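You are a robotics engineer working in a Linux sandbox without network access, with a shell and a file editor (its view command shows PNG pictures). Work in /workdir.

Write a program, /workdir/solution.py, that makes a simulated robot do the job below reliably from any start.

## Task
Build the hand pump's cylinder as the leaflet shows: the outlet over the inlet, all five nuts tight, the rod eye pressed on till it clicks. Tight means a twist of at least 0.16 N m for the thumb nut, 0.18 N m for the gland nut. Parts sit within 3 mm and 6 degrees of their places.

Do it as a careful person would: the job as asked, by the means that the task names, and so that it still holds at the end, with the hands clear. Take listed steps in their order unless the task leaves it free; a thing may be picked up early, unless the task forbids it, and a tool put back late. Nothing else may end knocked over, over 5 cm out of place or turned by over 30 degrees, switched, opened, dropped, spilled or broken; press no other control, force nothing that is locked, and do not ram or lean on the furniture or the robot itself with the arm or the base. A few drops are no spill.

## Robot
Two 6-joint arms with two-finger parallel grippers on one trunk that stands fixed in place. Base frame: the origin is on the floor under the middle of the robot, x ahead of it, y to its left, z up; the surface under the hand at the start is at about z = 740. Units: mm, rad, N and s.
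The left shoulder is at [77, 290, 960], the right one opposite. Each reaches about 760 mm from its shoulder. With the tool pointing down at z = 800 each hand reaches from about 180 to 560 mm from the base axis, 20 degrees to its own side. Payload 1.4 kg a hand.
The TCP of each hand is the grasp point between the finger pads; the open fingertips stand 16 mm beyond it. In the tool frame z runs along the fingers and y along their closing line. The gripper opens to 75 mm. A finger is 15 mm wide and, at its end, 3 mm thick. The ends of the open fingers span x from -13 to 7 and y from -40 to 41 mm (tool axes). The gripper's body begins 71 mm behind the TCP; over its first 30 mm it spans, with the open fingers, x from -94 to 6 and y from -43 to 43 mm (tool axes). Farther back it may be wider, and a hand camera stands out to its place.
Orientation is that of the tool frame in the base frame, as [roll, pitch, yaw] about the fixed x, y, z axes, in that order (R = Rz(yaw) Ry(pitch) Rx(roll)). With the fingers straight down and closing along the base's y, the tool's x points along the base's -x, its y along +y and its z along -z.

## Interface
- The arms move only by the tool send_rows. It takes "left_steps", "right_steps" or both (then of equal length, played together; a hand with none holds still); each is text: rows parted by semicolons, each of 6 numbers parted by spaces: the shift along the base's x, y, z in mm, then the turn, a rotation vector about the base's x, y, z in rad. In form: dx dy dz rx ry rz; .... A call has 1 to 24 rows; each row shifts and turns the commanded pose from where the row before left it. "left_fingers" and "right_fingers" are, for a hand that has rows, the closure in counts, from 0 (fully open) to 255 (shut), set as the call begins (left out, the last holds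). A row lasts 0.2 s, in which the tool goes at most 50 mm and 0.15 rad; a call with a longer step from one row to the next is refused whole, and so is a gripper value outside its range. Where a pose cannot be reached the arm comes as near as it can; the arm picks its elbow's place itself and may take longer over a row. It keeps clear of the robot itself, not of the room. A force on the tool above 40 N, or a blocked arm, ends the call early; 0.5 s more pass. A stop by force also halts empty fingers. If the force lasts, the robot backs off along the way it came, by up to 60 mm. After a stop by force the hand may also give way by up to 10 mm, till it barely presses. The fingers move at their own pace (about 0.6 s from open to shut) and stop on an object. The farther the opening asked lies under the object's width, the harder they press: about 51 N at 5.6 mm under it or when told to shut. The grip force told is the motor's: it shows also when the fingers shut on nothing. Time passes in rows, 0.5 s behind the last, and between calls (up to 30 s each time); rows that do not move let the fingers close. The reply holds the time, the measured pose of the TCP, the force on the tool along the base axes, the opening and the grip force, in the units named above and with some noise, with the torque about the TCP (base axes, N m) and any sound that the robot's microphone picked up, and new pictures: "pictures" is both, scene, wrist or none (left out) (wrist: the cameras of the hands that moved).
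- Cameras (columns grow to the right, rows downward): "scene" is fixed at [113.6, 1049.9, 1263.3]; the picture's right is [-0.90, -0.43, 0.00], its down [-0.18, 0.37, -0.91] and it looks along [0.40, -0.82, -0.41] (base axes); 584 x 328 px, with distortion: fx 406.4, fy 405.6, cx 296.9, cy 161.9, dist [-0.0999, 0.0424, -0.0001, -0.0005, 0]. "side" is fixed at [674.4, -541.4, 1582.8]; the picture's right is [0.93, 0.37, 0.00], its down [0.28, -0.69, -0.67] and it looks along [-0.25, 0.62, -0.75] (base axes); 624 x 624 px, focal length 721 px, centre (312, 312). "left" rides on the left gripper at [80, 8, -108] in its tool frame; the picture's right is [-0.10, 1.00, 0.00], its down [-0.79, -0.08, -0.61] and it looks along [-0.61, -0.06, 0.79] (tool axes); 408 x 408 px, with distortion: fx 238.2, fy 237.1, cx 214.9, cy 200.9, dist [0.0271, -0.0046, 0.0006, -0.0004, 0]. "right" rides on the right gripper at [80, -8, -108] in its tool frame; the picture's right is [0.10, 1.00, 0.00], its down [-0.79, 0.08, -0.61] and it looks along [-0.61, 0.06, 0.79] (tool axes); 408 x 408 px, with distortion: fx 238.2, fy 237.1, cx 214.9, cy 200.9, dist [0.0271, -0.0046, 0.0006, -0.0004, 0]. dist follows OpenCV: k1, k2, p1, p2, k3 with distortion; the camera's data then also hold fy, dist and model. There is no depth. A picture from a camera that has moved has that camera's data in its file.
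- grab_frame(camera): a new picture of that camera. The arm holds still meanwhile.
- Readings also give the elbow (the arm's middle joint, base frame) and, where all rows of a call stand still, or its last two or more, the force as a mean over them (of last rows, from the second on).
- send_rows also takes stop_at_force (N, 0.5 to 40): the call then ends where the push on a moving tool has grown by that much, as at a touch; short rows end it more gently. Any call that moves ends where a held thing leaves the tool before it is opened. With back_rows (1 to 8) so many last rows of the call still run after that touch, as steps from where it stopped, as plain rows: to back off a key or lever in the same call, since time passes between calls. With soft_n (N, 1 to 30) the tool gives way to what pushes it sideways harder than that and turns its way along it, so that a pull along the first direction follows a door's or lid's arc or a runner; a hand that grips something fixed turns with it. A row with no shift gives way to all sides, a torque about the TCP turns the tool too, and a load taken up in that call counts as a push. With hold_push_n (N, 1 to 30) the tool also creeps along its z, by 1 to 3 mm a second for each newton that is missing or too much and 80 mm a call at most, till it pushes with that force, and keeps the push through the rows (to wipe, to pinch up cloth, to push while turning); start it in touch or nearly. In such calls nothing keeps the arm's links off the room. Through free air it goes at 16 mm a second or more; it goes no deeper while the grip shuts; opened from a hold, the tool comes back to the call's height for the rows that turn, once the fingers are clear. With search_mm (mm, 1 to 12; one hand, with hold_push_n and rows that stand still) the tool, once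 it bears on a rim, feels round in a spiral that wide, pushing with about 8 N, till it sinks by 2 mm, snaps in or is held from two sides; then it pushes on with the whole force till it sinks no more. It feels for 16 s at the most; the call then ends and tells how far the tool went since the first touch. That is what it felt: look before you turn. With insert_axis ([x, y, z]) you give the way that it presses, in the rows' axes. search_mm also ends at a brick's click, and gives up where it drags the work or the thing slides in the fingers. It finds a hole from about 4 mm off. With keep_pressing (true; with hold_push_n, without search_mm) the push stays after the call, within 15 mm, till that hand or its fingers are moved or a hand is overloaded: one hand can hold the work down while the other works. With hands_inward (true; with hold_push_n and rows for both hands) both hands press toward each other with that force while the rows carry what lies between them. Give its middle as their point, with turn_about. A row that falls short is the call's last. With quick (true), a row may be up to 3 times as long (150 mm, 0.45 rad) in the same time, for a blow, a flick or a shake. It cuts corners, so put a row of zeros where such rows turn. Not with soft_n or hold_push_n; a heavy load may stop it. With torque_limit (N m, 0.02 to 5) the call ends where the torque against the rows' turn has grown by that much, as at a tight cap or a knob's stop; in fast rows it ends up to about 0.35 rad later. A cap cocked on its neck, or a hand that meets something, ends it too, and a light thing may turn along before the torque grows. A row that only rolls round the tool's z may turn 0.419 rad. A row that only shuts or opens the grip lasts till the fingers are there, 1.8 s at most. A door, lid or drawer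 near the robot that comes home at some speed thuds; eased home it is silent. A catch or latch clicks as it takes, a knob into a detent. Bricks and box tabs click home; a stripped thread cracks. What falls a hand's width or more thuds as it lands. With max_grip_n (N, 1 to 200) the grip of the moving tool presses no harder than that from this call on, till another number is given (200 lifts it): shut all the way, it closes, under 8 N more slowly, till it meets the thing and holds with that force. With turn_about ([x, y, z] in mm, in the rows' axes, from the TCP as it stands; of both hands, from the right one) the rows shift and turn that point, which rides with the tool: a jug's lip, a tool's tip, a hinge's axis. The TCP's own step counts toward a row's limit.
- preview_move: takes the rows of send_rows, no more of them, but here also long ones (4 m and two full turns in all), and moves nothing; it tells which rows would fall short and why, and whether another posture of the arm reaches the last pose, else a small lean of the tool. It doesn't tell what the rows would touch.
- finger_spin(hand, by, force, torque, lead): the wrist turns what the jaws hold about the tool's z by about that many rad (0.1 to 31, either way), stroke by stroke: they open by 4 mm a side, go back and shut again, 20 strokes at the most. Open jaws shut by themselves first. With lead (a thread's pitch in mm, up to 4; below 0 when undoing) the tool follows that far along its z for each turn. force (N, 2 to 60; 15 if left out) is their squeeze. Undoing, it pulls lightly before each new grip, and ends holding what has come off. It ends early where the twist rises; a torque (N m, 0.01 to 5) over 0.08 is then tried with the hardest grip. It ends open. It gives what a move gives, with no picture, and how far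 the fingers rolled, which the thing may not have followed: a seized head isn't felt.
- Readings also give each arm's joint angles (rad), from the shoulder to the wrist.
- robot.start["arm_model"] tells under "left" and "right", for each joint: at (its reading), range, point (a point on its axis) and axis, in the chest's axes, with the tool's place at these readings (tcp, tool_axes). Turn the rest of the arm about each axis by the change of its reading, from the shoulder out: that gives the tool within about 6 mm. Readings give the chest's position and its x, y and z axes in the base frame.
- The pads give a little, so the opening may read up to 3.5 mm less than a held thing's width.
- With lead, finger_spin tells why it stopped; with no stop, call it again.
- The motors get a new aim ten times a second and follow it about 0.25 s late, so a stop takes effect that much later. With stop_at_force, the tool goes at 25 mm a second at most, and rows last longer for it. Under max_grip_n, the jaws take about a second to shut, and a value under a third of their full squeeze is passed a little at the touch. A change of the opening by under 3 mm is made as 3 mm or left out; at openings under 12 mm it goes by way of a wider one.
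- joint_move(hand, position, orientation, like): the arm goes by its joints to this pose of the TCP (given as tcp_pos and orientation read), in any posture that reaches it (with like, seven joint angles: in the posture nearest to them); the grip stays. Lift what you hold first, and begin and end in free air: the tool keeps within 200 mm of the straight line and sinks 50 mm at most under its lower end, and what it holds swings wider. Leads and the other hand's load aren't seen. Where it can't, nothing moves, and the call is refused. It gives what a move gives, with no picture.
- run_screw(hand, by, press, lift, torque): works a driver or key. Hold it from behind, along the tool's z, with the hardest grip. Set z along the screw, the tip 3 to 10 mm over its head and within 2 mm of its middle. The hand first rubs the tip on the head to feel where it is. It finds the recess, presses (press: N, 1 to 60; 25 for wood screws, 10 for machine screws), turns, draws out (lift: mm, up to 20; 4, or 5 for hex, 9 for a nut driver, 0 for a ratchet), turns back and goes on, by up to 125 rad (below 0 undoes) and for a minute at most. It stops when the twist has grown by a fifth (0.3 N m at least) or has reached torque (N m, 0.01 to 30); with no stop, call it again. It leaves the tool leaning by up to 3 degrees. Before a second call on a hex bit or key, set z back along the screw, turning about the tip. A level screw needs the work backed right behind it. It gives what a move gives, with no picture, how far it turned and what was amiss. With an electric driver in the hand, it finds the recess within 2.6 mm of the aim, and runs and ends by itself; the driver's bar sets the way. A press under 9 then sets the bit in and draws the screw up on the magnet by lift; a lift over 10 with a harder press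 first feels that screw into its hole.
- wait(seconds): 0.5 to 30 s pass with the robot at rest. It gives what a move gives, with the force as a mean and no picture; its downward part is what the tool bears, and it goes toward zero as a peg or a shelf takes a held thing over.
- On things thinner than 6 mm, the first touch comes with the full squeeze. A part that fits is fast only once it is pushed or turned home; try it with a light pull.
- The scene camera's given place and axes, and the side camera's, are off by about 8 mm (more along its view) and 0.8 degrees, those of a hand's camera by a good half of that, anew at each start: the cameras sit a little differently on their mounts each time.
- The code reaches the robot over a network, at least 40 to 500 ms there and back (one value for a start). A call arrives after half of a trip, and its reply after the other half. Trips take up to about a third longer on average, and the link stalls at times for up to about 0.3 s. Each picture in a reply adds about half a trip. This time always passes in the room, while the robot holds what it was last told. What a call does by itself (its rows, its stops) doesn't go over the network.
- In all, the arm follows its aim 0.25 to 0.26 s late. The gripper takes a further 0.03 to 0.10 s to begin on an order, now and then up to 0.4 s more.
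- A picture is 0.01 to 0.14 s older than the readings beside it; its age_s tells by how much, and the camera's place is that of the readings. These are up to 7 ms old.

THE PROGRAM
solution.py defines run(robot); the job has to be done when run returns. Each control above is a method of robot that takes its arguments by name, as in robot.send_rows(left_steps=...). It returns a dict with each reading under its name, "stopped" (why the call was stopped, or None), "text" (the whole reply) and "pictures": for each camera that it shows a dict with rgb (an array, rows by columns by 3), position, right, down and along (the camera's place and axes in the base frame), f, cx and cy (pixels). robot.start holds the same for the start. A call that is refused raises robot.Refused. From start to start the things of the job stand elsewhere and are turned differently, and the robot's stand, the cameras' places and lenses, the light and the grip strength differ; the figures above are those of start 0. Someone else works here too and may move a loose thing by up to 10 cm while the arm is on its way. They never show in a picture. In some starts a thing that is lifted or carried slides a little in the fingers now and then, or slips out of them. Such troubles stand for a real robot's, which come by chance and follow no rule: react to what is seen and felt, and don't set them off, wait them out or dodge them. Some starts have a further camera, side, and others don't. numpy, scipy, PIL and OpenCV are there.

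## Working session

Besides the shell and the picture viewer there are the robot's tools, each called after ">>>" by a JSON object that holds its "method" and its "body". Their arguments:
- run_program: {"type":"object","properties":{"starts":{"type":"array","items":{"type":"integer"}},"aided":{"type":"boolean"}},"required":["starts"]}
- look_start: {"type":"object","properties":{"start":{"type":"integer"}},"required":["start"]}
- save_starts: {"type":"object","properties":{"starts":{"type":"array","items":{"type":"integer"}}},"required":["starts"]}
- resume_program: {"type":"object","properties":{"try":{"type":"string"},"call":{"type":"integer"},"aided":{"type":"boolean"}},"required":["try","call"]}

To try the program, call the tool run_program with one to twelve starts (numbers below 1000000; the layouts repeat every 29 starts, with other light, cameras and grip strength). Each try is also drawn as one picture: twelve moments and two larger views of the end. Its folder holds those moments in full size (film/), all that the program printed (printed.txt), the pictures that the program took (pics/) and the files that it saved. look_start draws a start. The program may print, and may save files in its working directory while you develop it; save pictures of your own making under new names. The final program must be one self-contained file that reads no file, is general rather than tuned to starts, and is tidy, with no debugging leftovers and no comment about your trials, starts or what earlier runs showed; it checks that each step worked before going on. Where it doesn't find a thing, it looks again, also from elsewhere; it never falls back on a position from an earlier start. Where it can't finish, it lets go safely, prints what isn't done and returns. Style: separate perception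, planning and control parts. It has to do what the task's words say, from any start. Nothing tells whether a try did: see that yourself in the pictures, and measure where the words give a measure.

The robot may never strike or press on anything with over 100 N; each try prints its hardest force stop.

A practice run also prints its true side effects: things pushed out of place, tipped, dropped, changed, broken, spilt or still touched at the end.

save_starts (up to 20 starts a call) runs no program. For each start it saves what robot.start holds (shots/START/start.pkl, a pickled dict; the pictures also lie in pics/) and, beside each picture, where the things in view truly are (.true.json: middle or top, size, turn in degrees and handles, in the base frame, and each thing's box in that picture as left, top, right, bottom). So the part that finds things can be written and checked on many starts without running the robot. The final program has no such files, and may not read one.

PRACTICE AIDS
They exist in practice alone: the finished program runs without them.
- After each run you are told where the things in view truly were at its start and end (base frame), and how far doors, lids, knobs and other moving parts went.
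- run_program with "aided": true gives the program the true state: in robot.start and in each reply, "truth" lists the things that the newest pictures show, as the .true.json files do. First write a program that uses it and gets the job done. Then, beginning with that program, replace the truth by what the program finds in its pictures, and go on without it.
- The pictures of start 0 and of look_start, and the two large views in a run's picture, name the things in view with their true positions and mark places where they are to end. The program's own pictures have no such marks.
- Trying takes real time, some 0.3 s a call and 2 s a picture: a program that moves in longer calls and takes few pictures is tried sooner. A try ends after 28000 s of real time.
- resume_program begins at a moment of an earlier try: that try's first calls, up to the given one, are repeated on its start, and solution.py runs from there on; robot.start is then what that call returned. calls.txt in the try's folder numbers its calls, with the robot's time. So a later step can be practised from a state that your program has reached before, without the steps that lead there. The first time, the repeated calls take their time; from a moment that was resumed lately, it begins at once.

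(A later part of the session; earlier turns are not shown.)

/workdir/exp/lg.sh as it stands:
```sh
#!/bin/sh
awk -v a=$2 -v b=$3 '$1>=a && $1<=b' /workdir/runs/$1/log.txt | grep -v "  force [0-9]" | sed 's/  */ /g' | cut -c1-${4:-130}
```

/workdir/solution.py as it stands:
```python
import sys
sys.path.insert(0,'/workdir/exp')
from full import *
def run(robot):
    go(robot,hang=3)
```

```bash
cd /workdir && wc -l src/*.py && ls && ls runs | tail -15 && cat shim.sh lg.sh && cat exp/full.py
```

```text
   220 src/a_geometry.py
   261 src/b_models.py
   500 src/c_estimate.py
   329 src/d_detect.py
   408 src/e_plan.py
   179 src/f_control.py
   273 src/g_hands.py
   429 src/h_task.py
  2599 total
exp
old
pics
runs
shim.sh
shots
solution.py
src
start0
truth.py
v
033_start4
033_start6
033_start7
034_start0
034_start1
035_start0
035_start1
035_start2
035_start3
035_start4
035_start5
035_start6
035_start7
035_start8
035_start9
#!/bin/sh
# usage: shim.sh module "args"
printf "import sys\nsys.path.insert(0,'/workdir/exp')\nfrom $1 import *\ndef run(robot):\n    go(robot,$2)\n" > /workdir/solution.pycat: lg.sh: No such file or directory
```

```bash
cd /workdir && cat src/e_plan.py
```

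```text
# ======================================================================================
# Planning: clearance, paths, viewpoints, grasps and the moves of parts
# ======================================================================================

MAIN = "left"  # the hand that builds; the other one hands parts on by way of the table

# How a part is taken: the point between the pads (y > 0: by its wall), its width there,
# how far the fingertips go past that point, and the squeeze. The foot is taken by a rod.
Grip = namedtuple("Grip", "point width depth squeeze")
GRIPS = {
    "foot": Grip((0, 0, 150), 5.6, 9, 60),
    "ball": Grip((0, 0, 9.3), 19, 4.5, 25),
    "barrel seal": Grip((0, 25.7, 2), 5.4, 3.0, 15),
    "barrel": Grip((0, 0, 108), 54, 7, 45),
    "piston": Grip((0, 0, 135), 10, 10, 50),
    "disc": Grip((0, 0, 2), 38, 3.0, 12),
    "head": Grip((0, 0, 28.5), 20, 8, 60),
    "thumb nut": Grip((0, 0, 9.5), 22, 5.5, 35),
    "gland seal": Grip((0, 0, 2.5), 20, 2.5, 12),
    "gland nut": Grip((0, 0, 10), 29, 6.5, 35),
    "buffer": Grip((0, 0, 5.5), 24, 3.5, 18),
    "eye": Grip((0, 0, 8.5), 18, 6, 50),
    "lump": Grip((0, 0, 9), 32, 5, 20),
}
AZIMUTHS = np.radians(np.arange(-180, 180, 10.0))
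SLANTS = np.radians([0, 10, -10, 20, -20, 30, -30, 38, 45, 50, 57, -57, 70, -70, 80, 90, -90, 110, -110, -122, -135])
STAND = [block((-200, 170), (-440, 440), (0, 862)), block((-200, 95), (-150, 150), (0, 955))] + [
    Tube(74, -200, 40, frame=pose(arm_base(hand))) for hand in SIDE]
PARK = {hand: pose(arm_base(hand) + [188, 69 * side, 10], tool_axes(0.35 * side)) for hand, side in SIDE.items()}
JOINT_MARGIN = 0.035  # kept from the limits, for the commands that lead the joints
TRAVEL_MARGIN, HOVER, LANE, MOVE_PRICE = 12.0, 32.0, 76.0, 1.5

# A pose for a part, reached from so far above; slant prices the fingers' angle to the part's axis.
Goal = namedtuple("Goal", "pose rise price slant", defaults=(HOVER, 0.0, 0.0))
Holds = namedtuple("Holds", "cost tools opening")  # each by slant and azimuth
Grasp = namedtuple("Grasp", "hand start hold opening rise")  # the part's pose: start as it lies, hold in the tool


class Mishap(Exception):
    """A step cannot be planned or did not work."""


def link_spheres(hand, q):
    """Spheres along the arm's links and round the wrist's motor, for each row of joint angles."""
    points, spins, _ = chain(hand, q)
    elbow, fore, wrist = (points[..., k, None, :] for k in (2, 3, 4))
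    centres = np.concatenate([elbow + np.linspace(0, 1, 6)[:, None] * (fore - elbow), (fore + wrist) / 2,
                              wrist + np.array([[0], [50], [80]]) * SIDE[hand] * spins[..., 4, None, :]], -2)
    return centres, np.full(centres.shape[-2], 44.0)


def robot_distance(hand, centres, radii):
    """The least distance of spheres from the trunk and from the other arm, which is parked."""
    links = link_spheres(OTHER[hand], joints_for(OTHER[hand], PARK[OTHER[hand]]))[0]
    palm = apply(PARK[OTHER[hand]], [[0, 0, -10], [-44, 0, -70], [40, 0, -115], [-44, 0, -140]])
    gaps = norm(centres[..., None, :] - np.vstack([links, palm])).min(-1) - 85
    trunk = np.min([part.distance(centres.reshape(-1, 3)) for part in STAND], 0).reshape(gaps.shape)
    return (np.minimum(gaps, trunk) - radii).min(-1)


def sweep(a, b):
    """About how far the hand goes between two sets of joint angles."""
    return abs(b - a) @ [500, 450, 400, 250, 220, 70]


def lane_distance(points, start, ends):
    """How near level points come to the lines from a start to each of the ends."""
    way, offsets = (ends - start)[..., None, :2], (points - start)[:, :2]
    length = norm(way) + 1e-6
    gone = np.clip((offsets * way).sum(-1) / length, np.minimum(25, length), length)
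    return norm(offsets - way * (gone / length)[..., None])


class Paths:
    """Where an arm can be, and how it gets there. Like all planning it moves nothing."""

    def __init__(self, world):
        self.world, self.random = world, np.random.default_rng(1)

    def joints(self, hand, T):
        return self.world.arms[hand].joints(T)

    def obstacle_distance(self, points, skip):
        distance = np.min([points[:, 2] - TABLE] + [solid.distance(points) for solid in self.world.fixtures], 0)
        x, y, z = points.T.copy()
        for thing in self.world.things:
            if thing not in skip and thing.carrier not in skip:
                T = self.world.pose_of(thing)
                extent = apply(T, thing.surface)
                low, high = extent.min(0) - 60, extent.max(0) + [60, 60, 25 + 35 * (extent[:, 2].max() > TABLE + 60)]
                near = np.flatnonzero((z < high[2]) & (x > low[0]) & (x < high[0]) & (y > low[1]) & (y < high[1]))
                if len(near):
                    local = apply(inverse(T), points[near])
                    distance[near] = np.min([distance[near]] + [s.distance(local) for s in thing.shapes], 0)
        return distance

    def clearance(self, hand, q, width, skip=(), carried=None):
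        """For each row of joint angles, how far hand, arm and carried points stay from all else.

        The fingertips may come close to what lies under them.
        """
        q = np.atleast_2d(q)
        if len(q) > 100:
            return np.concatenate([self.clearance(hand, half, width, skip, carried) for half in np.array_split(q, 2)])
        if not len(q):
            return np.zeros(0)
        spheres, tools = hand_spheres(hand, round(width)), self.world.arms[hand].tool(q)
        skip = list(skip) + self.world.held_by(hand)
        if carried is not None:
            spheres = np.vstack([spheres, np.c_[carried, np.zeros(len(carried))]])
        links, link_radii = link_spheres(hand, q)
        centres = np.concatenate([apply(tools, spheres[:, :3]), links], 1)
        radii = np.r_[spheres[:, 3], link_radii]
        gaps = self.obstacle_distance(centres.reshape(-1, 3), skip).reshape(len(q), -1) - radii
        tips = np.flatnonzero(spheres[:, 2] > 5)
        raised = self.obstacle_distance(centres[:, tips].reshape(-1, 3) + 9 * EZ, skip).reshape(len(q), -1)
        gaps[:, tips] = np.where(gaps[:, tips] > 0.2, raised, gaps[:, tips] - 0.2)
        coarse = np.r_[0, np.flatnonzero(radii > 15), np.flatnonzero(radii == 6)[::5]]
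        return np.minimum(gaps.min(1), robot_distance(hand, centres[:, coarse], radii[coarse]))

    def route(self, hand, start, goal, width, lowest=TABLE):
        """Joint angles to pass through from start to goal, clear of everything; loads stay over the table."""
        held, model = self.world.held_by(hand), self.world.arms[hand]
        carried = apply(held[0].local, held[0].surface) if held else None
        ends = np.minimum(self.clearance(hand, [start, goal], width, carried=carried) - 1, TRAVEL_MARGIN)
        lowest = min(lowest, model.tool(np.array([start, goal]))[:, 2, 3].min()) - 8

        def is_clear(a, b):
            q = a + np.linspace(0, 1, 2 + int(sweep(a, b) / 18))[:, None] * (b - a)
            needed = np.minimum(np.minimum(ends[0] + 0.05 * sweep(start, q), ends[1] + 0.05 * sweep(goal, q)),
                                TRAVEL_MARGIN)
            return (model.tool(q)[:, 2, 3] > lowest).all() and (
                self.clearance(hand, q, width, carried=carried) >= needed).all()

        nodes, known = np.array([start, goal]), {}
        for scatter in (0.0, 0.12, 0.25, 0.4, 0.6):
            if scatter:
                t = self.random.choice([0, 0, 0.3, 0.5, 0.7, 1, 1], (80, 1))
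                new = start + t * (goal - start) + scatter * self.random.normal([0, -0.8, 0, 0, 0, 0], 0.7, (80, 6))
                new = np.vstack([self.joints(hand, shifted(model.tool(nodes[:2]), 250 * scatter * EZ)), new])
                new = new[joint_room(new) > JOINT_MARGIN]
                if held and scatter < 0.5:
                    new = new[self.world.room_at(origin(model.tool(new))) > 30]
                nodes = np.vstack([nodes, new[self.clearance(hand, new, width, carried=carried) > 16][:20]])
            lengths = sweep(nodes[:, None], nodes[None]) + 40
            for _ in range(70):
                for (i, j), clear in known.items():
                    lengths[i, j] = lengths[j, i] = lengths[i, j] if clear else np.inf
                before = shortest_path(lengths, indices=1, return_predecessors=True)[1]
                if before[0] < 0:
                    break
                order = [0]
                while order[-1] != 1:
                    order.append(before[order[-1]])
                for leg in zip(order, order[1:]):
                    if leg not in known:
                        known[leg] = is_clear(*nodes[list(leg)])
                    if not known[leg]:
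                        break
                else:
                    return nodes[order]
        raise Mishap(f"no clear path for the {hand} arm")

    def viewpoint(self, point, eyes, hands, lowest, slope=0.6, distance=200.0):
        """The hand and joint angles for a look at a point: at about this slope, and not from where the eyes were."""
        turns = np.array(list(itertools.product(np.arange(-1.6, 1.7, 0.4), np.arange(-0.6, 1.0, 0.2), (-0.4, 0, 0.4))))
        spots = np.array([[30, 0, 60], [20, 0, 100], [5, 0, 140], [-50, 0, 130], [-20, 0, 200], [-90, 0, 200],
                          [-60, 0, 280], [-170, 0, 260]], float)  # where the point lies in the tool frame
        options = []
        for hand in hands:
            yaw = heading(hand, point)
            R = about(about(EZ, yaw) @ EX, turns[:, 2]) @ tool_axes(yaw, turns[:, 1], turns[:, 0])
            tools = (pose(point, R)[:, None] @ pose(-spots)).reshape(-1, 4, 4)
            q, rays = self.joints(hand, tools), origin(tools @ self.world.arms[hand].mount()) - point
            cost = (abs(norm(rays) - distance) / 70 + 2.5 * abs(np.arccos(unit(rays)[:, 2]) - slope)
                    + sweep(self.world.readings[hand].joints, q) / 700
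                    + sum(3 * np.exp(-(norm(unit(rays) - unit(eye - point)) / 0.45) ** 2) for eye in eyes))
            able = (joint_room(q) > JOINT_MARGIN) & (tools[:, 2, 3] > lowest) & (rays[:, 2] + point[2] > lowest)
            options += [(cost[i], hand, q[i], point + rays[i]) for i in np.flatnonzero(able)]
        hidden = []
        for _, hand, q, eye in sorted(options, key=lambda option: option[0])[:400]:
            if self.clearance(hand, q, 75)[0] > 20:
                if not self.world.screened(point, eye):
                    return hand, q
                hidden.append((hand, q))
        if hidden:
            return hidden[0]
        raise Mishap("no place to look from")


class Planner(Paths):
    """Which part goes where next, and how it is held."""

    def __init__(self, world):
        super().__init__(world)
        self.site = None  # where the foot is still to go

    def columns(self, hand, tools, rise):
        """The joint angles on the way straight down to each tool pose, and the cost of these postures."""
        q = self.joints(hand, shifted(tools[..., None, :, :], np.array([0, 0.15, 0.45, 1])[:, None] * rise * EZ))
        room = joint_room(q).min(-1)
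        cost = 3 * np.exp(-abs(room) / 0.06) + 0.6 * abs(q[..., 0, 4] - np.pi / 2) + 0.2 * abs(q[..., 0, 5])
        return q, np.where(room > JOINT_MARGIN, cost + 10 * np.maximum(0.9 - q[..., 0, 2], 0), np.inf)

    def crowding(self, hand, q, width, skip):
        """The cost of how near each such way down comes to other things."""
        gap = self.clearance(hand, q[:, 0], width, skip)
        for level in range(1, q.shape[1]):
            gap[gap > 1.5] = np.minimum(gap[gap > 1.5], self.clearance(hand, q[gap > 1.5, level], width, skip))
        return np.where(gap > 1.5, 6 * np.exp(-abs(gap) / 3.5), np.inf)

    def holds(self, hand, kind, goal, skip):
        """The ways to hold a part that is at a goal. Of a round part only the best at each slant is sought."""
        grip, T = GRIPS[kind], goal.pose
        level = np.arctan2(T[2, 1], T[2, 0]) if abs(T[2, 2]) < 0.99 else 0.0
        azimuth, slant = np.meshgrid(AZIMUTHS + level, SLANTS)
        R, points = axes(T) @ tool_axes(azimuth, slant), apply(T, about(EZ, azimuth) @ np.array(grip.point, float))
        down = np.maximum(-R[..., 2, 2], 0.01)
        along = -0.5 - np.clip(R[..., 2, 0] / 0.5, -1, 1) * (4 if grip.depth < 4 else 1.5)
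        corner = np.minimum(*((x - along) * R[..., 2, 0] for x in FINGER[0, 1:3]))
        floor = T[2, 3] + HEAD_PLATE if kind == "head" else self.world.floor_under(points)
        depth = np.minimum(grip.depth, (points[..., 2] + corner - floor - 0.8) / down)
        tools = pose(points, R) @ pose(np.stack([-along, 0 * along, depth - 16], -1))
        q, posture = self.columns(hand, tools, goal.rise)
        posture += 0.8 * (1 - down) + 3 * abs(R[..., 2, 1]) + goal.slant * slant ** 2
        lowest = (apply(tools, [[83, 0, -116], [-88, 0, -55], [-58, 0, -40]])[..., 2] - [22, 3, 2]).min(-1)
        pending = np.isfinite(posture) & (down > 0.1) & (abs(R[..., 2, 1]) < 0.36) & (depth > 0) & (lowest > TABLE)
        cost, opening, batch = np.full(posture.shape, np.inf), np.zeros(posture.shape), 1
        while pending.any():
            now = pending & (np.argsort(np.argsort(np.where(pending, posture, np.inf))) < batch)
            pending &= ~now
            for spare, price in ((14, 0.0), (7, 0.7)):
                now &= cost > posture + price
                new = posture[now] + price + self.crowding(hand, q[now], grip.width + spare, skip)
                opening[now] = np.where(new < cost[now], grip.width + spare, opening[now])
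                cost[now] = np.minimum(new, cost[now])
            if kind not in KEYED:
                pending &= posture < cost.min(1, keepdims=True) - 0.5
            batch *= 4
        return Holds(cost, tools, opening)

    def resting_goal(self, kind, T, price=0.0):
        """A pose on the table, reached from above the part's top."""
        top = apply(T, SURFACE[kind])[:, 2].max() - apply(T, GRIPS[kind].point)[2]
        return Goal(T, max(HOVER, top + GRIPS[kind].depth + 14), price)

    def free_places(self, thing, hand, radius, count, reach=390):
        """Places for a part, clear of all else and of the foot's way, that suit this hand and the main one."""
        world, places = self.world, GRID[::6, ::6].reshape(-1, 3)
        others = np.vstack([apply(world.pose_of(other), other.surface) for other in world.things
                            if other is not thing and other.kind != "board"] + [world.rack()]
                           + [solid.surface(10.0) for solid in world.fixtures])
        foot = origin(world.the("foot").local)
        pump = foot if self.site is None else self.site
        gap = np.min([KDTree(others[:, :2]).query(places[:, :2])[0], abs(world.off_board(places)) + 8,
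                      world.room_at(places) - 20, lane_distance(places, foot, pump) - LANE], 0) - radius
        tall = KDTree(np.vstack([others[others[:, 2] > TABLE + 60], pump + ROD_PLACES])[:, :2]).query(places[:, :2])[0]
        shadow = lane_distance(pump[None], arm_base(MAIN), places)[:, 0]
        cost = (sum(((reach_of(name, places) - reach) / 90) ** 2 for name in {hand, MAIN})
                + 3 * np.exp(-abs(gap) / 20) + 10 * np.exp(-tall / 45) + 6 * np.exp(-shadow / 50)
                + 2 * np.exp((250 - places[:, 0]) / 30) + norm(places - world.middle_of(thing)) / 500)
        cost[gap < 15], found = np.inf, []
        while len(found) < count and np.isfinite(cost.min()):
            found.append(places[cost.argmin()])
            cost[norm(places - found[-1]) < 55] = np.inf
        return found

    def stopovers(self, thing, hands, tilt):
        """Goals on the table for a part with its axis at this angle, in degrees, to the vertical."""
        kind, lying = thing.kind, 0 < tilt < 180
        turns = np.arange(0, 360, 45 if lying else 90 if kind in KEYED else 360)
        radius = norm((SURFACE[kind] - MIDDLE[kind]) * [1, 1, lying]).max()
        places = [place for hand in hands for reach in ((440, 520) if tilt else (390,))
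                  for place in self.free_places(thing, hand, radius, 1 if lying else 2 if kind in KEYED else 4, reach)]
        return [self.resting_goal(kind, self.world.resting(kind, R, place), tilt / 30) for place in places
                for R in about(EZ, np.radians(turns)) @ about(EY, np.radians(tilt))]

    def refuges(self, thing, hand):
        """Goals for putting a held part down: as it can rest, or else as it is turned now."""
        R = axes(self.world.pose_of(thing))
        return [goal for tilt in RESTS.get(thing.kind, (0,)) for goal in self.stopovers(thing, [hand], tilt)] + [
            self.resting_goal(thing.kind, self.world.resting(thing.kind, R, place), 20.0)
            for place in self.free_places(thing, hand, norm(thing.surface - MIDDLE[thing.kind]).max(), 3)]

    def next_move(self, thing, goals=(), skip=()):
        """The first move on the cheapest way to the goals, or, without goals, out of the way.

        Gives the grasp, and the stopover on the table if the part cannot go there at once.
        """
        kind, T, skip = thing.kind, self.world.pose_of(thing), [thing, *skip]
        flipped = T @ pose(2 * MIDDLE[kind], about(EX, np.pi))
        starts = [self.resting_goal(kind, S) for S in [T] + [flipped] * int(kind in TWO_WAY and tilt_of(T) > 0.5)]
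        nodes, holds, costs = [], [], []

        def include(new, hands):
            for node in new:
                nodes.append(node)
                holds.append({hand: self.holds(hand, kind, node, skip) for hand in hands})
                cost = np.array([holds[-1][hand].cost if hand in hands else holds[-1][MAIN].cost + np.inf for hand in SIDE])
                if kind == "ball" and new is goals:
                    cost[:] = cost.min((1, 2), keepdims=True)
                costs.append(cost if kind in KEYED else cost.min(2, keepdims=True))

        include(starts, SIDE)
        include(goals, [MAIN])
        takers = [hand for hand in SIDE if any(np.isfinite(found[hand].cost).any() for found in holds[:len(starts)])]
        best, fixed = (np.inf,), len(nodes)
        for stage, tilt in enumerate((None,) + RESTS.get(kind, (0,)) if takers else ()):
            if tilt is not None:
                include(self.stopovers(thing, takers, tilt), {MAIN, *takers})
            flat = np.array(costs).reshape(len(nodes), -1)
            legs = np.array([(row + flat).min(1) for row in flat]) + MOVE_PRICE * (2 if kind == "ball" else 1)
            to_go = np.array([node.price + (0 if goals else found[MAIN].cost.min()) for node, found in zip(nodes, holds)])
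            to_go[:len(starts)] = to_go[fixed if goals else len(nodes):] = np.inf
            for _ in range(3 if goals else 0):
                to_go[fixed:] = np.minimum(to_go, (legs + to_go).min(1))[fixed:]
            total = (legs + to_go)[:len(starts)]
            best = total.min(), *np.unravel_index(total.argmin(), total.shape)
            if best[0] < 4.5 + 7 * stage:
                break
        if not np.isfinite(best[0]):
            raise Mishap(f"no way to move the {kind}")
        _, start, end = best
        both = np.array([holds[start][hand].cost for hand in SIDE]) + costs[end]
        side, *way = np.unravel_index(both.argmin(), both.shape)
        hand, way = list(SIDE)[side], tuple(way)
        found, S = holds[start][hand], starts[start].pose
        self.dbg = best[0], np.degrees(SLANTS[way[0]]), found.cost[way]
        grasp = Grasp(hand, S, inverse(found.tools[way]) @ S, found.opening[way], starts[start].rise)
        return grasp, nodes[end] if end >= fixed else None

    def placing(self, hand, thing, goals):
        """The best of the goals for a part as it is held now, turned about the vertical as suits the arm."""
        best = np.inf, None
        for goal in goals:
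            spins = np.zeros(1) if thing.kind in KEYED or 0.5 < tilt_of(goal.pose) < 2.6 else AZIMUTHS
            rolls = np.zeros(1) if thing.kind in KEYED or len(spins) > 1 else AZIMUTHS
            poses = pose(origin(goal.pose), about(EZ, spins) @ axes(goal.pose) @ about(EZ, rolls))
            q, cost = self.columns(hand, shifted(poses @ inverse(thing.local), 3 * EZ), goal.rise - 3)
            able = np.isfinite(cost)
            cost[able] += goal.price + np.maximum(*(self.crowding(hand, q[able], GRIPS[thing.kind].width + spare, [thing])
                                                    for spare in (-2, 7)))
            if cost.min() < best[0]:
                best = cost.min(), goal._replace(pose=poses[cost.argmin()])
        if best[1] is None:
            raise Mishap(f"the {thing.kind} cannot be placed as it is held")
        return best[1]

    def taking_cost(self, thing, skip=()):
        goal = self.resting_goal(thing.kind, self.world.pose_of(thing))
        return min(self.holds(hand, thing.kind, goal, [thing, *skip]).cost.min() for hand in SIDE)

    def site_cost(self, places):
        """How ill a place suits the building: it must be on the table, and the arm must reach high over it."""
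        r, room = reach_of(MAIN, places), self.world.room_at(places)
        cost = (((r - 315) / 30) ** 4 + (np.maximum(85 - room, 0) / 16) ** 2 + 3 * np.exp((250 - places[..., 0]) / 15)
                + 3 * np.maximum(-0.45 - heading(MAIN, places), 0))
        return np.where((room > 38) & (r < 385), cost, np.inf)

    def choose_site(self):
        """Sets where the foot is to go, if anywhere; gives the parts in its way, the easiest first."""
        world, start = self.world, origin(self.world.the("foot").local)
        places = GRID[::3, ::3].reshape(-1, 3)
        places = places[self.site_cost(places) < 40]
        lanes = start + np.linspace(0.3, 1, 8)[:, None, None] * (places - start)
        places = places[(world.off_board(lanes) > LANE).all(0)]
        cost, blocked, prices = self.site_cost(places) + norm(places - start) / 100 + 4, {}, {}
        for solid in world.fixtures:
            cost[solid.distance(places) < 150] = np.inf
        for thing in world.loose():
            points = apply(thing.local, thing.surface)
            shadow = places + 45 * unit((places - arm_base(MAIN)) * [1, 1, 0])
            blocked[thing] = ((lane_distance(points, start, places).min(1) < LANE)
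                              | (norm((shadow - world.middle_of(thing))[:, :2]) < 105))
            if blocked[thing].any():
                prices[thing] = min(self.taking_cost(thing), 25) + (4 if thing.kind in LARGE else 2.5)
                cost += prices[thing] * blocked[thing]
        if not len(places) or cost.min() >= self.site_cost(start):
            self.site = None
            return []
        self.site = places[cost.argmin()]
        return sorted((thing for thing in blocked if blocked[thing][cost.argmin()]), key=prices.get)

    def towing_grasp(self):
        """The grasp of a leading rod by which the foot is drawn to its site."""
        foot, best = self.world.the("foot"), (np.inf, None)
        way = (self.site - origin(foot.local)) * [1, 1, 0]
        for place in ROD_PLACES:
            trailing = 1 - unit(axes(foot.local) @ place) @ unit(way)
            if trailing < 0.9:
                rod = foot.local @ pose(place)
                here = self.holds(MAIN, "foot", Goal(rod, 42.0, slant=1.5), [])
                cost = here.cost + self.holds(MAIN, "foot", Goal(shifted(rod, way), 42.0), [foot]).cost + 6 * trailing
                at = np.unravel_index(cost.argmin(), cost.shape)
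                if cost[at] < best[0]:
                    self.dbg = cost[at], np.degrees(SLANTS[at[0]]), trailing
                    best = cost[at], Grasp(MAIN, foot.local, inverse(here.tools[at]) @ foot.local, here.opening[at], 42.0)
        if best[1] is None:
            raise Mishap("no way to move the foot")
        return best[1]

    def seat_goals(self, kind, place):
        """Where a part may be let go in the pump; one that is dropped in goes as low as the rods allow."""
        seat, foot = SEATS[kind], self.world.the("foot").local
        heights = seat.release + (np.arange(0, 40, 5) if kind in DROPPED else np.zeros(1))
        return [Goal(foot @ pose(place + z * EZ), seat.above - z, (z - seat.release) / 12, seat.slant) for z in heights]
```

```bash
cd /workdir && cat src/h_task.py
```

```text
# ======================================================================================
# Control: fitting a part and turning a nut
# ======================================================================================


class Fitting:
    """Brings the part that the main hand holds over the pump down into its place."""

    def __init__(self, hands, thing, goal):
        self.hands, self.world, self.arm, self.thing = hands, hands.world, hands.arms[MAIN], thing
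        self.foot, self.seat = self.world.the("foot"), SEATS[thing.kind]
        self.place = goal  # in the foot's frame

    def pose_at(self, z):
        """The part's pose in the foot's frame; one that goes on the piston's rod first aims at that rod's end."""
        point = origin(self.place)
        if self.seat.above > PISTON_TOP and z > self.seat.entries[0] - 4:
            point = apply(self.world.the("piston").local, 2 * MIDDLE["piston"])
        return pose(point * [1, 1, 0] + z * EZ, axes(self.place))

    def tool(self, z):
        return self.foot.local @ self.pose_at(z) @ inverse(self.thing.local)

    def height(self):
        return (inverse(self.foot.local) @ self.world.pose_of(self.thing))[2, 3]

    def offset(self):
        """How far the part is beside its way down."""
        return origin(self.world.pose_of(self.thing)) - origin(self.foot.local @ self.pose_at(self.height()))

    def touching(self, motion, *arguments, **options):
        """Makes a motion in which the part may bear on the pump, and looks at where both then are."""
        world = self.world
        world.loosen(self.thing, 0.15, 0.005, 0.005)
        world.loosen(self.foot, [0.1, 0.1, 0], 0, 0.001)
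        if self.thing.kind in ("disc", "head") and self.height() > 198 and self.arm.sees(world.the("piston")):
            world.loosen(world.the("piston"), 0.0, 0.003)
        stopped = motion(*arguments, look=True, **options)
        T = inverse(self.foot.local) @ self.world.pose_of(self.thing)  #DBG
        log("    ", motion.__name__, origin(T), np.degrees(T[:2, 2]).round(1), self.arm.reply[MAIN + "_force"], self.arm.width, stopped or "")
        self.hands.check_hold(self.arm, self.thing)
        if stopped:
            raise Mishap(f"the {self.thing.kind} was stopped on its way in: {stopped}")

    def wander(self, radius):
        """Slides the part round in a spiral on what it rests on, turning it to and fro if it is not round."""
        angle = self.hands.planner.random.uniform(0, 7) + np.arange(22.0)
        reach = np.r_[np.linspace(0.5, radius, 21), 0]
        spin = reach * np.sin(0.7 * angle) / 150 * (self.thing.kind in KEYED)
        motions = np.c_[reach[:, None] * (about(EZ, angle) @ EX), spin[:, None] * EZ]
        path = self.arm.reachable(nudged(self.tool(self.height() - 1.5), motions))
        self.touching(self.arm.drive, path, free=False, force=1.5)

    def enter(self, entry, sink=2.0, attempts=12):
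        """Aims the part just above a rod's end or an opening, then tries and feels round; gives whether it went on."""
        arm, bias, tries = self.arm, np.zeros(3), 0
        for attempt in range(attempts):
            arm.line(self.tool(entry + 12), 7.0, free=False)
            arm.poise(shifted(self.tool(entry + 12), bias), shifted(self.tool(entry), bias))
            arm.line(shifted(self.tool(entry + 2), bias), 5.0, look=True)
            self.hands.check_hold(arm, self.thing)
            log("    miss", self.offset(), self.height() - entry - 2)
            if norm(self.offset()) > 0.7 + 0.12 * attempt:
                bias -= np.clip(self.offset(), -2, 2) / (1.5 + attempt / 2)
                continue
            self.touching(arm.line, shifted(self.tool(entry - 3.5), bias), 3.0, free=False)
            if self.height() > entry - 2:
                force = min(self.seat.push, 4 + 3 * tries, 13)
                self.touching(arm.press, [self.tool(entry - 3)] * 6, -force * EZ, 1.0)
            for radius in (1.6, 2.4 + 0.3 * tries):
                if self.height() > entry - 2:
                    self.wander(radius)
            if self.height() < entry - (sink if norm(self.offset()) < 2.3 else 2):
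                return True
            tries += 1
        return False

    def push(self, goal):
        """Pushes the part down to a height or a click, harder while it stays behind; gives whether it got there."""
        force, step, stalls = 0.0, 8.0, 0
        for _ in range(30):
            z = self.height()
            if z < goal + 0.8 or stalls > 1 or "click" in self.arm.heard:
                break
            to = max(z - step, goal - 1)
            poses = [self.tool(level) for level in np.r_[np.linspace(z, to, 5), to]]
            self.touching(self.arm.press, poses, -force * EZ, 1.0)
            gone = z - self.height()
            log("       force", force)
            stalls += gone < 0.5 and force >= self.seat.push * (0.45 if z < goal + 2.5 else 1)
            force = np.clip(force + np.clip(0.5 * (self.height() - to) + 3 * (gone < 1), -5, 6), 0, self.seat.push)
            step = np.clip(2 * gone, 2, 20)
        return self.height() < goal + 2.5

    def feel_rod_end(self):
        """The height that is read when a nut lies on its rod's end, off the middle."""
        aside = 4 * self.arm.tool()[:3, 1]
        self.arm.line(shifted(self.tool(ROD_TOP + 10), aside), 6.0, free=False)
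        self.touching(self.arm.line, shifted(self.tool(ROD_TOP - 3), aside), 3.0, free=False)
        first = self.height()
        self.touching(self.arm.press, [shifted(self.tool(first - 1), aside)] * 6, -2 * EZ, 1.0)
        return min(self.height() + 0.2, (first + self.height()) / 2)

    def start_barrel(self):
        """Gets the barrel on the boss; a seal that hangs on the boss's top is first slid to the middle with its rim."""
        arm, seal = self.arm, self.world.the("barrel seal")
        for _ in range(8):
            arm.line(self.tool(72), 10.0, look=True, free=False)
            self.world.choose(arm.view, seal, SEAL_POSES, 2.0, 0.07)
            if tilt_of(seal.local) > 0.35:
                low_side = unit(self.world.pose_of(seal)[:3, 2] * [1, 1, 0])
                self.hands.descend(arm, lambda: shifted(self.tool(60), 4 * low_side), 16, 1.2, 3, True, 2.0)
                self.touching(arm.line, shifted(self.tool(47), 4 * low_side), 3.0, free=False)
                self.touching(arm.line, shifted(self.tool(46), -8 * low_side), 1.0, free=False, force=1.0)
                arm.rise(20, 8.0, free=False)
            elif self.enter(BOSS_TOP, attempts=6):
                return True
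        return False

    def insert(self):
        seat, kind, arm = self.seat, self.thing.kind, self.arm
        arm.heard = ""
        if kind in DROPPED:
            z = self.place[2, 3]
            arm.line(self.tool(z + 16), 8.0, look=True)
            self.hands.descend(arm, lambda: self.tool(z), 16, 0.7 if kind == "ball" else 0.4, 16, True, 2.0)
            return self.hands.check_hold(arm, self.thing)
        if kind == "thumb nut":
            started = self.enter(self.feel_rod_end(), 0.9)
        else:
            started = self.start_barrel() if kind == "barrel" else all(self.enter(entry) for entry in seat.entries)
        if not started:
            raise Mishap(f"the {kind} does not go on")
        if kind in ("gland seal", "buffer"):
            arm.set_grip(0, 35)
            self.push(seat.release)  # the next part takes it the rest of the way
        elif kind == "eye":
            self.push(seat.release - 6)
            log("  heard", arm.heard[-60:])
        elif kind != "thumb nut":
            for radius in np.arange(1.2, 3.5, 0.3):
                if self.push(seat.release):
                    return
                self.wander(radius)
            raise Mishap(f"the {kind} does not go down")

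    def release(self):
        """Lets go, and draws the hand up clear of the pump."""
        arm, thing, z = self.arm, self.thing, self.height()
        falls = self.seat.rest < self.seat.release - 5
        if thing.kind not in DROPPED:
            arm.line(arm.tool(), free=False)
        arm.set_grip(GRIPS[thing.kind].width + 7)
        self.world.place(thing, self.pose_at(self.seat.rest if falls else z), [0.4, 0.4, 1.5], 0.006, 0.02, self.foot)
        if thing.kind == "barrel seal":
            self.world.loosen(thing, [1, 1, 4], 0.2)
        if thing.kind == "head":
            piston = self.world.the("piston")
            self.world.place(piston, pose(piston.local[2, 3] * EZ), [0.3, 0.3, 1], 0.002, 0, self.foot)
        tips = apply(arm.tool(), 16 * EZ)[2] - TABLE
        arm.rise(max(self.seat.above, z + 2 * MIDDLE[thing.kind][2] + 14) - tips, 8.0, look=True, free=False)
        fit = arm.fits.get(thing)  #DBG
        log("  released", fit and (fit.quality.round(2), fit.surprise.round(1), fit.count), origin(thing.local))

    def run(self):
        try:
            self.insert()
        except Mishap:
            self.arm.rise(max(5.0, self.seat.above - self.height()), 8.0, free=False)
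            raise
        self.release()


class Spanner:
    """Turns a nut that sits on its thread with the main hand's fingers, stroke by stroke."""

    def __init__(self, hands, nut):
        self.hands, self.world, self.arm, self.nut = hands, hands.world, hands.arms[MAIN], nut
        self.grip, self.opening = GRIPS[nut.kind], GRIPS[nut.kind].width + 9
        yaws, best = heading(MAIN, self.world.middle_of(nut)) + np.radians(np.arange(-130, 131, 5.0)), (0,)
        for self.pitch in np.radians([0, 10, 20]):
            q = hands.planner.joints(MAIN, self.tool(yaws))
            able = joint_room(q) > 0.04
            able[able] = hands.planner.clearance(MAIN, q[able], self.opening, [nut]) > 3
            stretch = yaws[largest_patch(able)]
            if len(stretch) > best[0] + 3:
                best = len(stretch), self.pitch, stretch[-1], stretch[0]
        if best[0] < 8:
            raise Mishap(f"no room to turn the {nut.kind}")
        _, self.pitch, self.first, self.last = best
        log("  spanner", self.pitch, self.first - self.last)

    def tool(self, yaw, rise=0.0):
        point = apply(self.world.pose_of(self.nut), self.grip.point) + np.asarray(rise)[..., None] * EZ
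        return pose(point, tool_axes(yaw, self.pitch)) @ pose([0.5, 0, self.grip.depth - 17])

    def yaw(self):
        closing = self.arm.tool()[:3, 1]
        middle = (self.first + self.last) / 2
        return middle + wrap(np.arctan2(closing[1], closing[0]) - np.pi / 2 - middle)

    def swing(self, to, step, opening, lead=0.0, force=0.0, **options):
        """Sets the fingers, then rolls the hand round the nut; it sinks by the lead for each turn."""
        arm, start = self.arm, self.yaw()
        turned = (to - start) * np.r_[np.linspace(0, 1, 2 + int(abs(to - start) / step))[1:], 1]
        commands = arm.led(arm.reachable(self.tool(start + turned, lead * turned / (2 * np.pi))))[0]
        commands -= force * jacobian(MAIN, commands[-1])[2] / 1000 / STIFFNESS
        return arm.send(np.vstack([joints_for(MAIN, arm.aim), commands]), opening, quick=step > 0.14, **options)

    def __enter__(self):
        self.hands.travel(MAIN, self.tool(self.first, 45), opening=self.opening, look=True)
        self.hands.descend(self.arm, lambda: self.tool(self.first), 25, 1.0)
        return self

    def __exit__(self, *error):
        self.arm.set_grip(self.opening)
        self.world.loosen(self.world.the("foot"), [0.5, 0.5, 0], 0, 0.02)
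        self.arm.rise(45, 8.0, look=True, free=False)

    def stroke(self, angle, step, squeeze, force, twist):
        """Grips the nut and turns it, then goes back open; gives how far it turned if the twist stopped it."""
        arm, world, start = self.arm, self.world, self.yaw()
        world.loosen(self.nut, [0.05, 0.05, 0.6], 0.003)
        world.loosen(world.the("head"), 0.03, 0.002)
        world.loosen(world.the("foot"), [0.1, 0.1, 0], 0, 0.005)
        arm.set_grip(0, squeeze)
        if not self.hands.holds(arm, self.nut.kind):
            raise Mishap(f"the {self.nut.kind} is not between the fingers")
        foot = world.the("foot").local  #DBG
        stopped = self.swing(max(self.last, start - angle), step, None, 1.0, force, torque_limit=twist)
        turned = start - self.yaw()
        torque = arm.reply[MAIN + "_wrist_torque"], arm.reply[MAIN + "_force"], arm.width  #DBG
        arm.set_grip(self.opening)
        if stopped:
            world.loosen(world.the("foot"), [1, 1, 0], 0, 0.03)
        self.swing(self.first, 0.4, None, look=True)
        log("    stroke", self.nut.local[2, 3], turned, *torque, (stopped or "")[-30:], motion_between(foot, world.the("foot").local)[[0, 1, 5]], np.degrees(world.the("head").local[:2, 2]))
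        return turned if "torque" in (stopped or "") else None

    def run_down(self, goal):
        """Spins the nut down to a height with a light grip, bearing on it until its thread has caught."""
        start = self.nut.local[2, 3]
        for count in range(30):
            height = self.nut.local[2, 3]
            if height < goal + 0.3:
                return
            force = 0 if count > 1 and height < start - 1.5 else 2.5 + count / 3
            if self.stroke(np.inf, 0.4, 14, force, 0.14) is not None and self.nut.local[2, 3] < goal + 2:
                return
        raise Mishap(f"the {self.nut.kind} does not run down")

    def tighten(self, twist):
        """Turns the nut on by less than a turn; gives whether it withstood the twist at once."""
        turned = self.stroke(2.3, 0.11, 35, 8.0, twist)
        if turned is None:
            self.stroke(2.3, 0.11, 35, 8.0, twist)
        return turned is not None and turned < 0.5


# ======================================================================================
# The task
# ======================================================================================

TWIST = {"thumb nut": 0.16, "gland nut": 0.18}  # N m
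SPARE_TWIST = 0.07
NUT_SEATS = {"thumb nut": HEAD_PLATE, "gland nut": 27.0}  # over the head's underside
CROSSWISE = (0, 2, 1, 3)


class Builder(Hands):
    """Follows the leaflet, step by step; a step that goes wrong is tried again after a fresh look."""

    def __init__(self, robot):
        super().__init__(robot)
        self.fitted, self.site_limit = {}, 3.0

    def empty_hands(self):
        for hand, arm in self.arms.items():
            for thing in self.world.held_by(hand):
                self.check_hold(arm, thing)
                self.put(thing, self.planner.refuges(thing, hand))

    def tidy(self):
        """Puts down what is still held, and finds again what is no longer where it was."""
        world = self.world
        self.empty_hands()
        if not world.every("foot"):
            self.search()
        if not world.every("foot"):
            raise Mishap("the foot was not found")
        if world.the("foot").misses > 1:
            self.find_foot()
        for thing in world.loose():
            if thing.misses > 1:
                log("  gone", thing.kind)
                self.last_seen = world.middle_of(thing)
                world.remove(thing)
        if self.last_seen is not None:
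            near, self.last_seen = self.last_seen, None
            self.search(near)

    def attempt(self, step, *arguments):
        for _ in range(9):
            try:
                self.tidy()
                self.place_foot()
                return step(*arguments)
            except Mishap as mishap:
                print(f"{mishap}.")
        raise Mishap("a step failed too often")

    def place_foot(self):
        """Draws the foot to where the main hand reaches over it, after clearing its way."""
        planner, foot, arm = self.planner, self.world.the("foot"), self.arms[MAIN]
        for _ in range(12):
            if planner.site_cost(origin(foot.local)) <= self.site_limit:
                return
            in_the_way = planner.choose_site()
            log("site", planner.site, [thing.kind for thing in in_the_way])
            if in_the_way:
                self.move(in_the_way[0])
            elif planner.site is None:
                self.site_limit = planner.site_cost(origin(foot.local)) + 8
            else:
                grasp = planner.towing_grasp()
                self.close_on(foot, grasp)
                start, way = arm.tool(), (planner.site - origin(foot.local)) * [1, 1, 0]
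                arm.rise(3, 3.0, free=False, force=-3.0)
                aim = way + 3 * EZ
                for _ in range(3):
                    arm.line(shifted(start, aim), 7.0, free=False, force=-3.0)
                    short = (origin(start) + way - origin(arm.tool())) * [1, 1, 0]
                    log("  tow", motion_between(shifted(start, way), arm.tool()), arm.reply[MAIN + "_force"], arm.width)
                    if norm(short) < 6 or not self.holds(arm, "foot"):
                        break
                    aim = aim + short * min(1, 25 / norm(short))
                arm.press([shifted(start, way - short)] * 7, np.zeros(3), 1.0)
                foot.local = shifted(foot.local, (origin(arm.tool()) - origin(start)) * [1, 1, 0])
                self.world.loosen(foot, [8, 8, 0], 0, 0.2)
                self.site_limit, planner.site = planner.site_cost(planner.site) + 8, None
                arm.set_grip(grasp.opening)
                arm.rise(grasp.rise + 15, 8.0, free=False)
                self.find_foot()

    def fetch(self, kind, place):
        """Gets a part of this kind into the main hand, held so that it can go to its place."""
        world = self.world
        for _ in range(8):
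            if not any(thing.kind == kind for thing in world.loose()):
                self.search()
            things = [thing for thing in world.loose() if thing.kind == kind]
            if not things:
                raise Mishap(f"no {kind} was found")
            thing = min(things, key=lambda thing: reach_of(MAIN, origin(thing.local)) + 200 * tilt_of(thing.local))
            if self.move(thing, self.planner.seat_goals(kind, place)):
                return thing
        raise Mishap(f"the {kind} could not be brought to the pump")

    def sits(self, thing):
        """Whether the hand's camera shows a part in its place, at once or from other sides."""
        arm, eyes, point = self.arms[MAIN], [], self.world.middle_of(thing)
        while not arm.sees(thing) and len(eyes) < 3:
            eyes.append(origin(self.world.camera_of(arm.view)))
            self.view_from(*self.planner.viewpoint(point, eyes, [MAIN], self.lowest()))
            fit = arm.fits.get(thing)  #DBG
            log("  sits", fit and (fit.quality.round(2), fit.surprise.round(1), fit.count), origin(thing.local))
        return arm.sees(thing)

    def install(self, kind, number=None):
        world, place = self.world, np.zeros(3) if number is None else ROD_PLACES[number]
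        thing = self.fetch(kind, place)
        if kind == "ball":
            R = tool_axes(0, 0.1).T
            thing.local = pose(apply(thing.local, MIDDLE[kind]) - R @ MIDDLE[kind], R)
        into_foot = inverse(world.the("foot").local)
        goal = self.carry(thing, self.planner.seat_goals(kind, place))
        Fitting(self, thing, into_foot @ goal.pose).run()
        if not self.sits(thing):
            print(f"The {kind} could not be seen in its place.")
        self.fitted[kind, number] = thing

    def run_down(self, kind, number=None):
        """Leaves a nut a little short of its seat, so that it does not pull the head askew."""
        with Spanner(self, self.fitted[kind, number]) as spanner:
            spanner.run_down(self.world.the("head").local[2, 3] + NUT_SEATS[kind] + 1.6)

    def tighten(self, kind, numbers=(None,)):
        """Goes round the nuts, turning each a little, until all in a row are found tight."""
        tight = 0
        for number in 10 * numbers:
            with Spanner(self, self.fitted[kind, number]) as spanner:
                tight = tight + 1 if spanner.tighten(TWIST[kind] + SPARE_TWIST) else 0
            if tight == max(len(numbers), 2):
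                return
        raise Mishap(f"a {kind} does not get tight")

    def steps(self):
        """The leaflet's steps: what each does, the method that does it, and its arguments."""
        steps = [("fit", self.install, (kind,)) for kind in ("ball", "barrel seal", "barrel", "piston", "disc", "head")]
        for number in CROSSWISE:
            steps += [("fit", self.install, ("thumb nut", number)), ("run down", self.run_down, ("thumb nut", number))]
        steps += [("tighten", self.tighten, ("thumb nut", CROSSWISE)), ("fit", self.install, ("gland seal",)),
                  ("fit", self.install, ("gland nut",)), ("run down", self.run_down, ("gland nut",)),
                  ("tighten", self.tighten, ("gland nut",))]
        return steps + [("fit", self.install, (kind,)) for kind in ("buffer", "eye")]

    def withdraw(self):
        """Leaves the hands empty and clear of the work."""
        for action, arguments in [(self.empty_hands, ())] + [(self.park, (hand,)) for hand in SIDE]:
            try:
                action(*arguments)
            except Mishap as mishap:
                print(f"{mishap}.")


def run(robot):
    builder = Builder(robot)
    steps = builder.steps()
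    try:
        builder.survey()
        while steps:
            builder.attempt(steps[0][1], *steps[0][2])
            steps.pop(0)
    except (Mishap, robot.Refused) as problem:
        print(f"Stopped: {problem}.")
    builder.withdraw()
    print("Not done: " + ", ".join(f"{verb} {arguments[0]}" for verb, _, arguments in steps) if steps else "The cylinder is built.")
```

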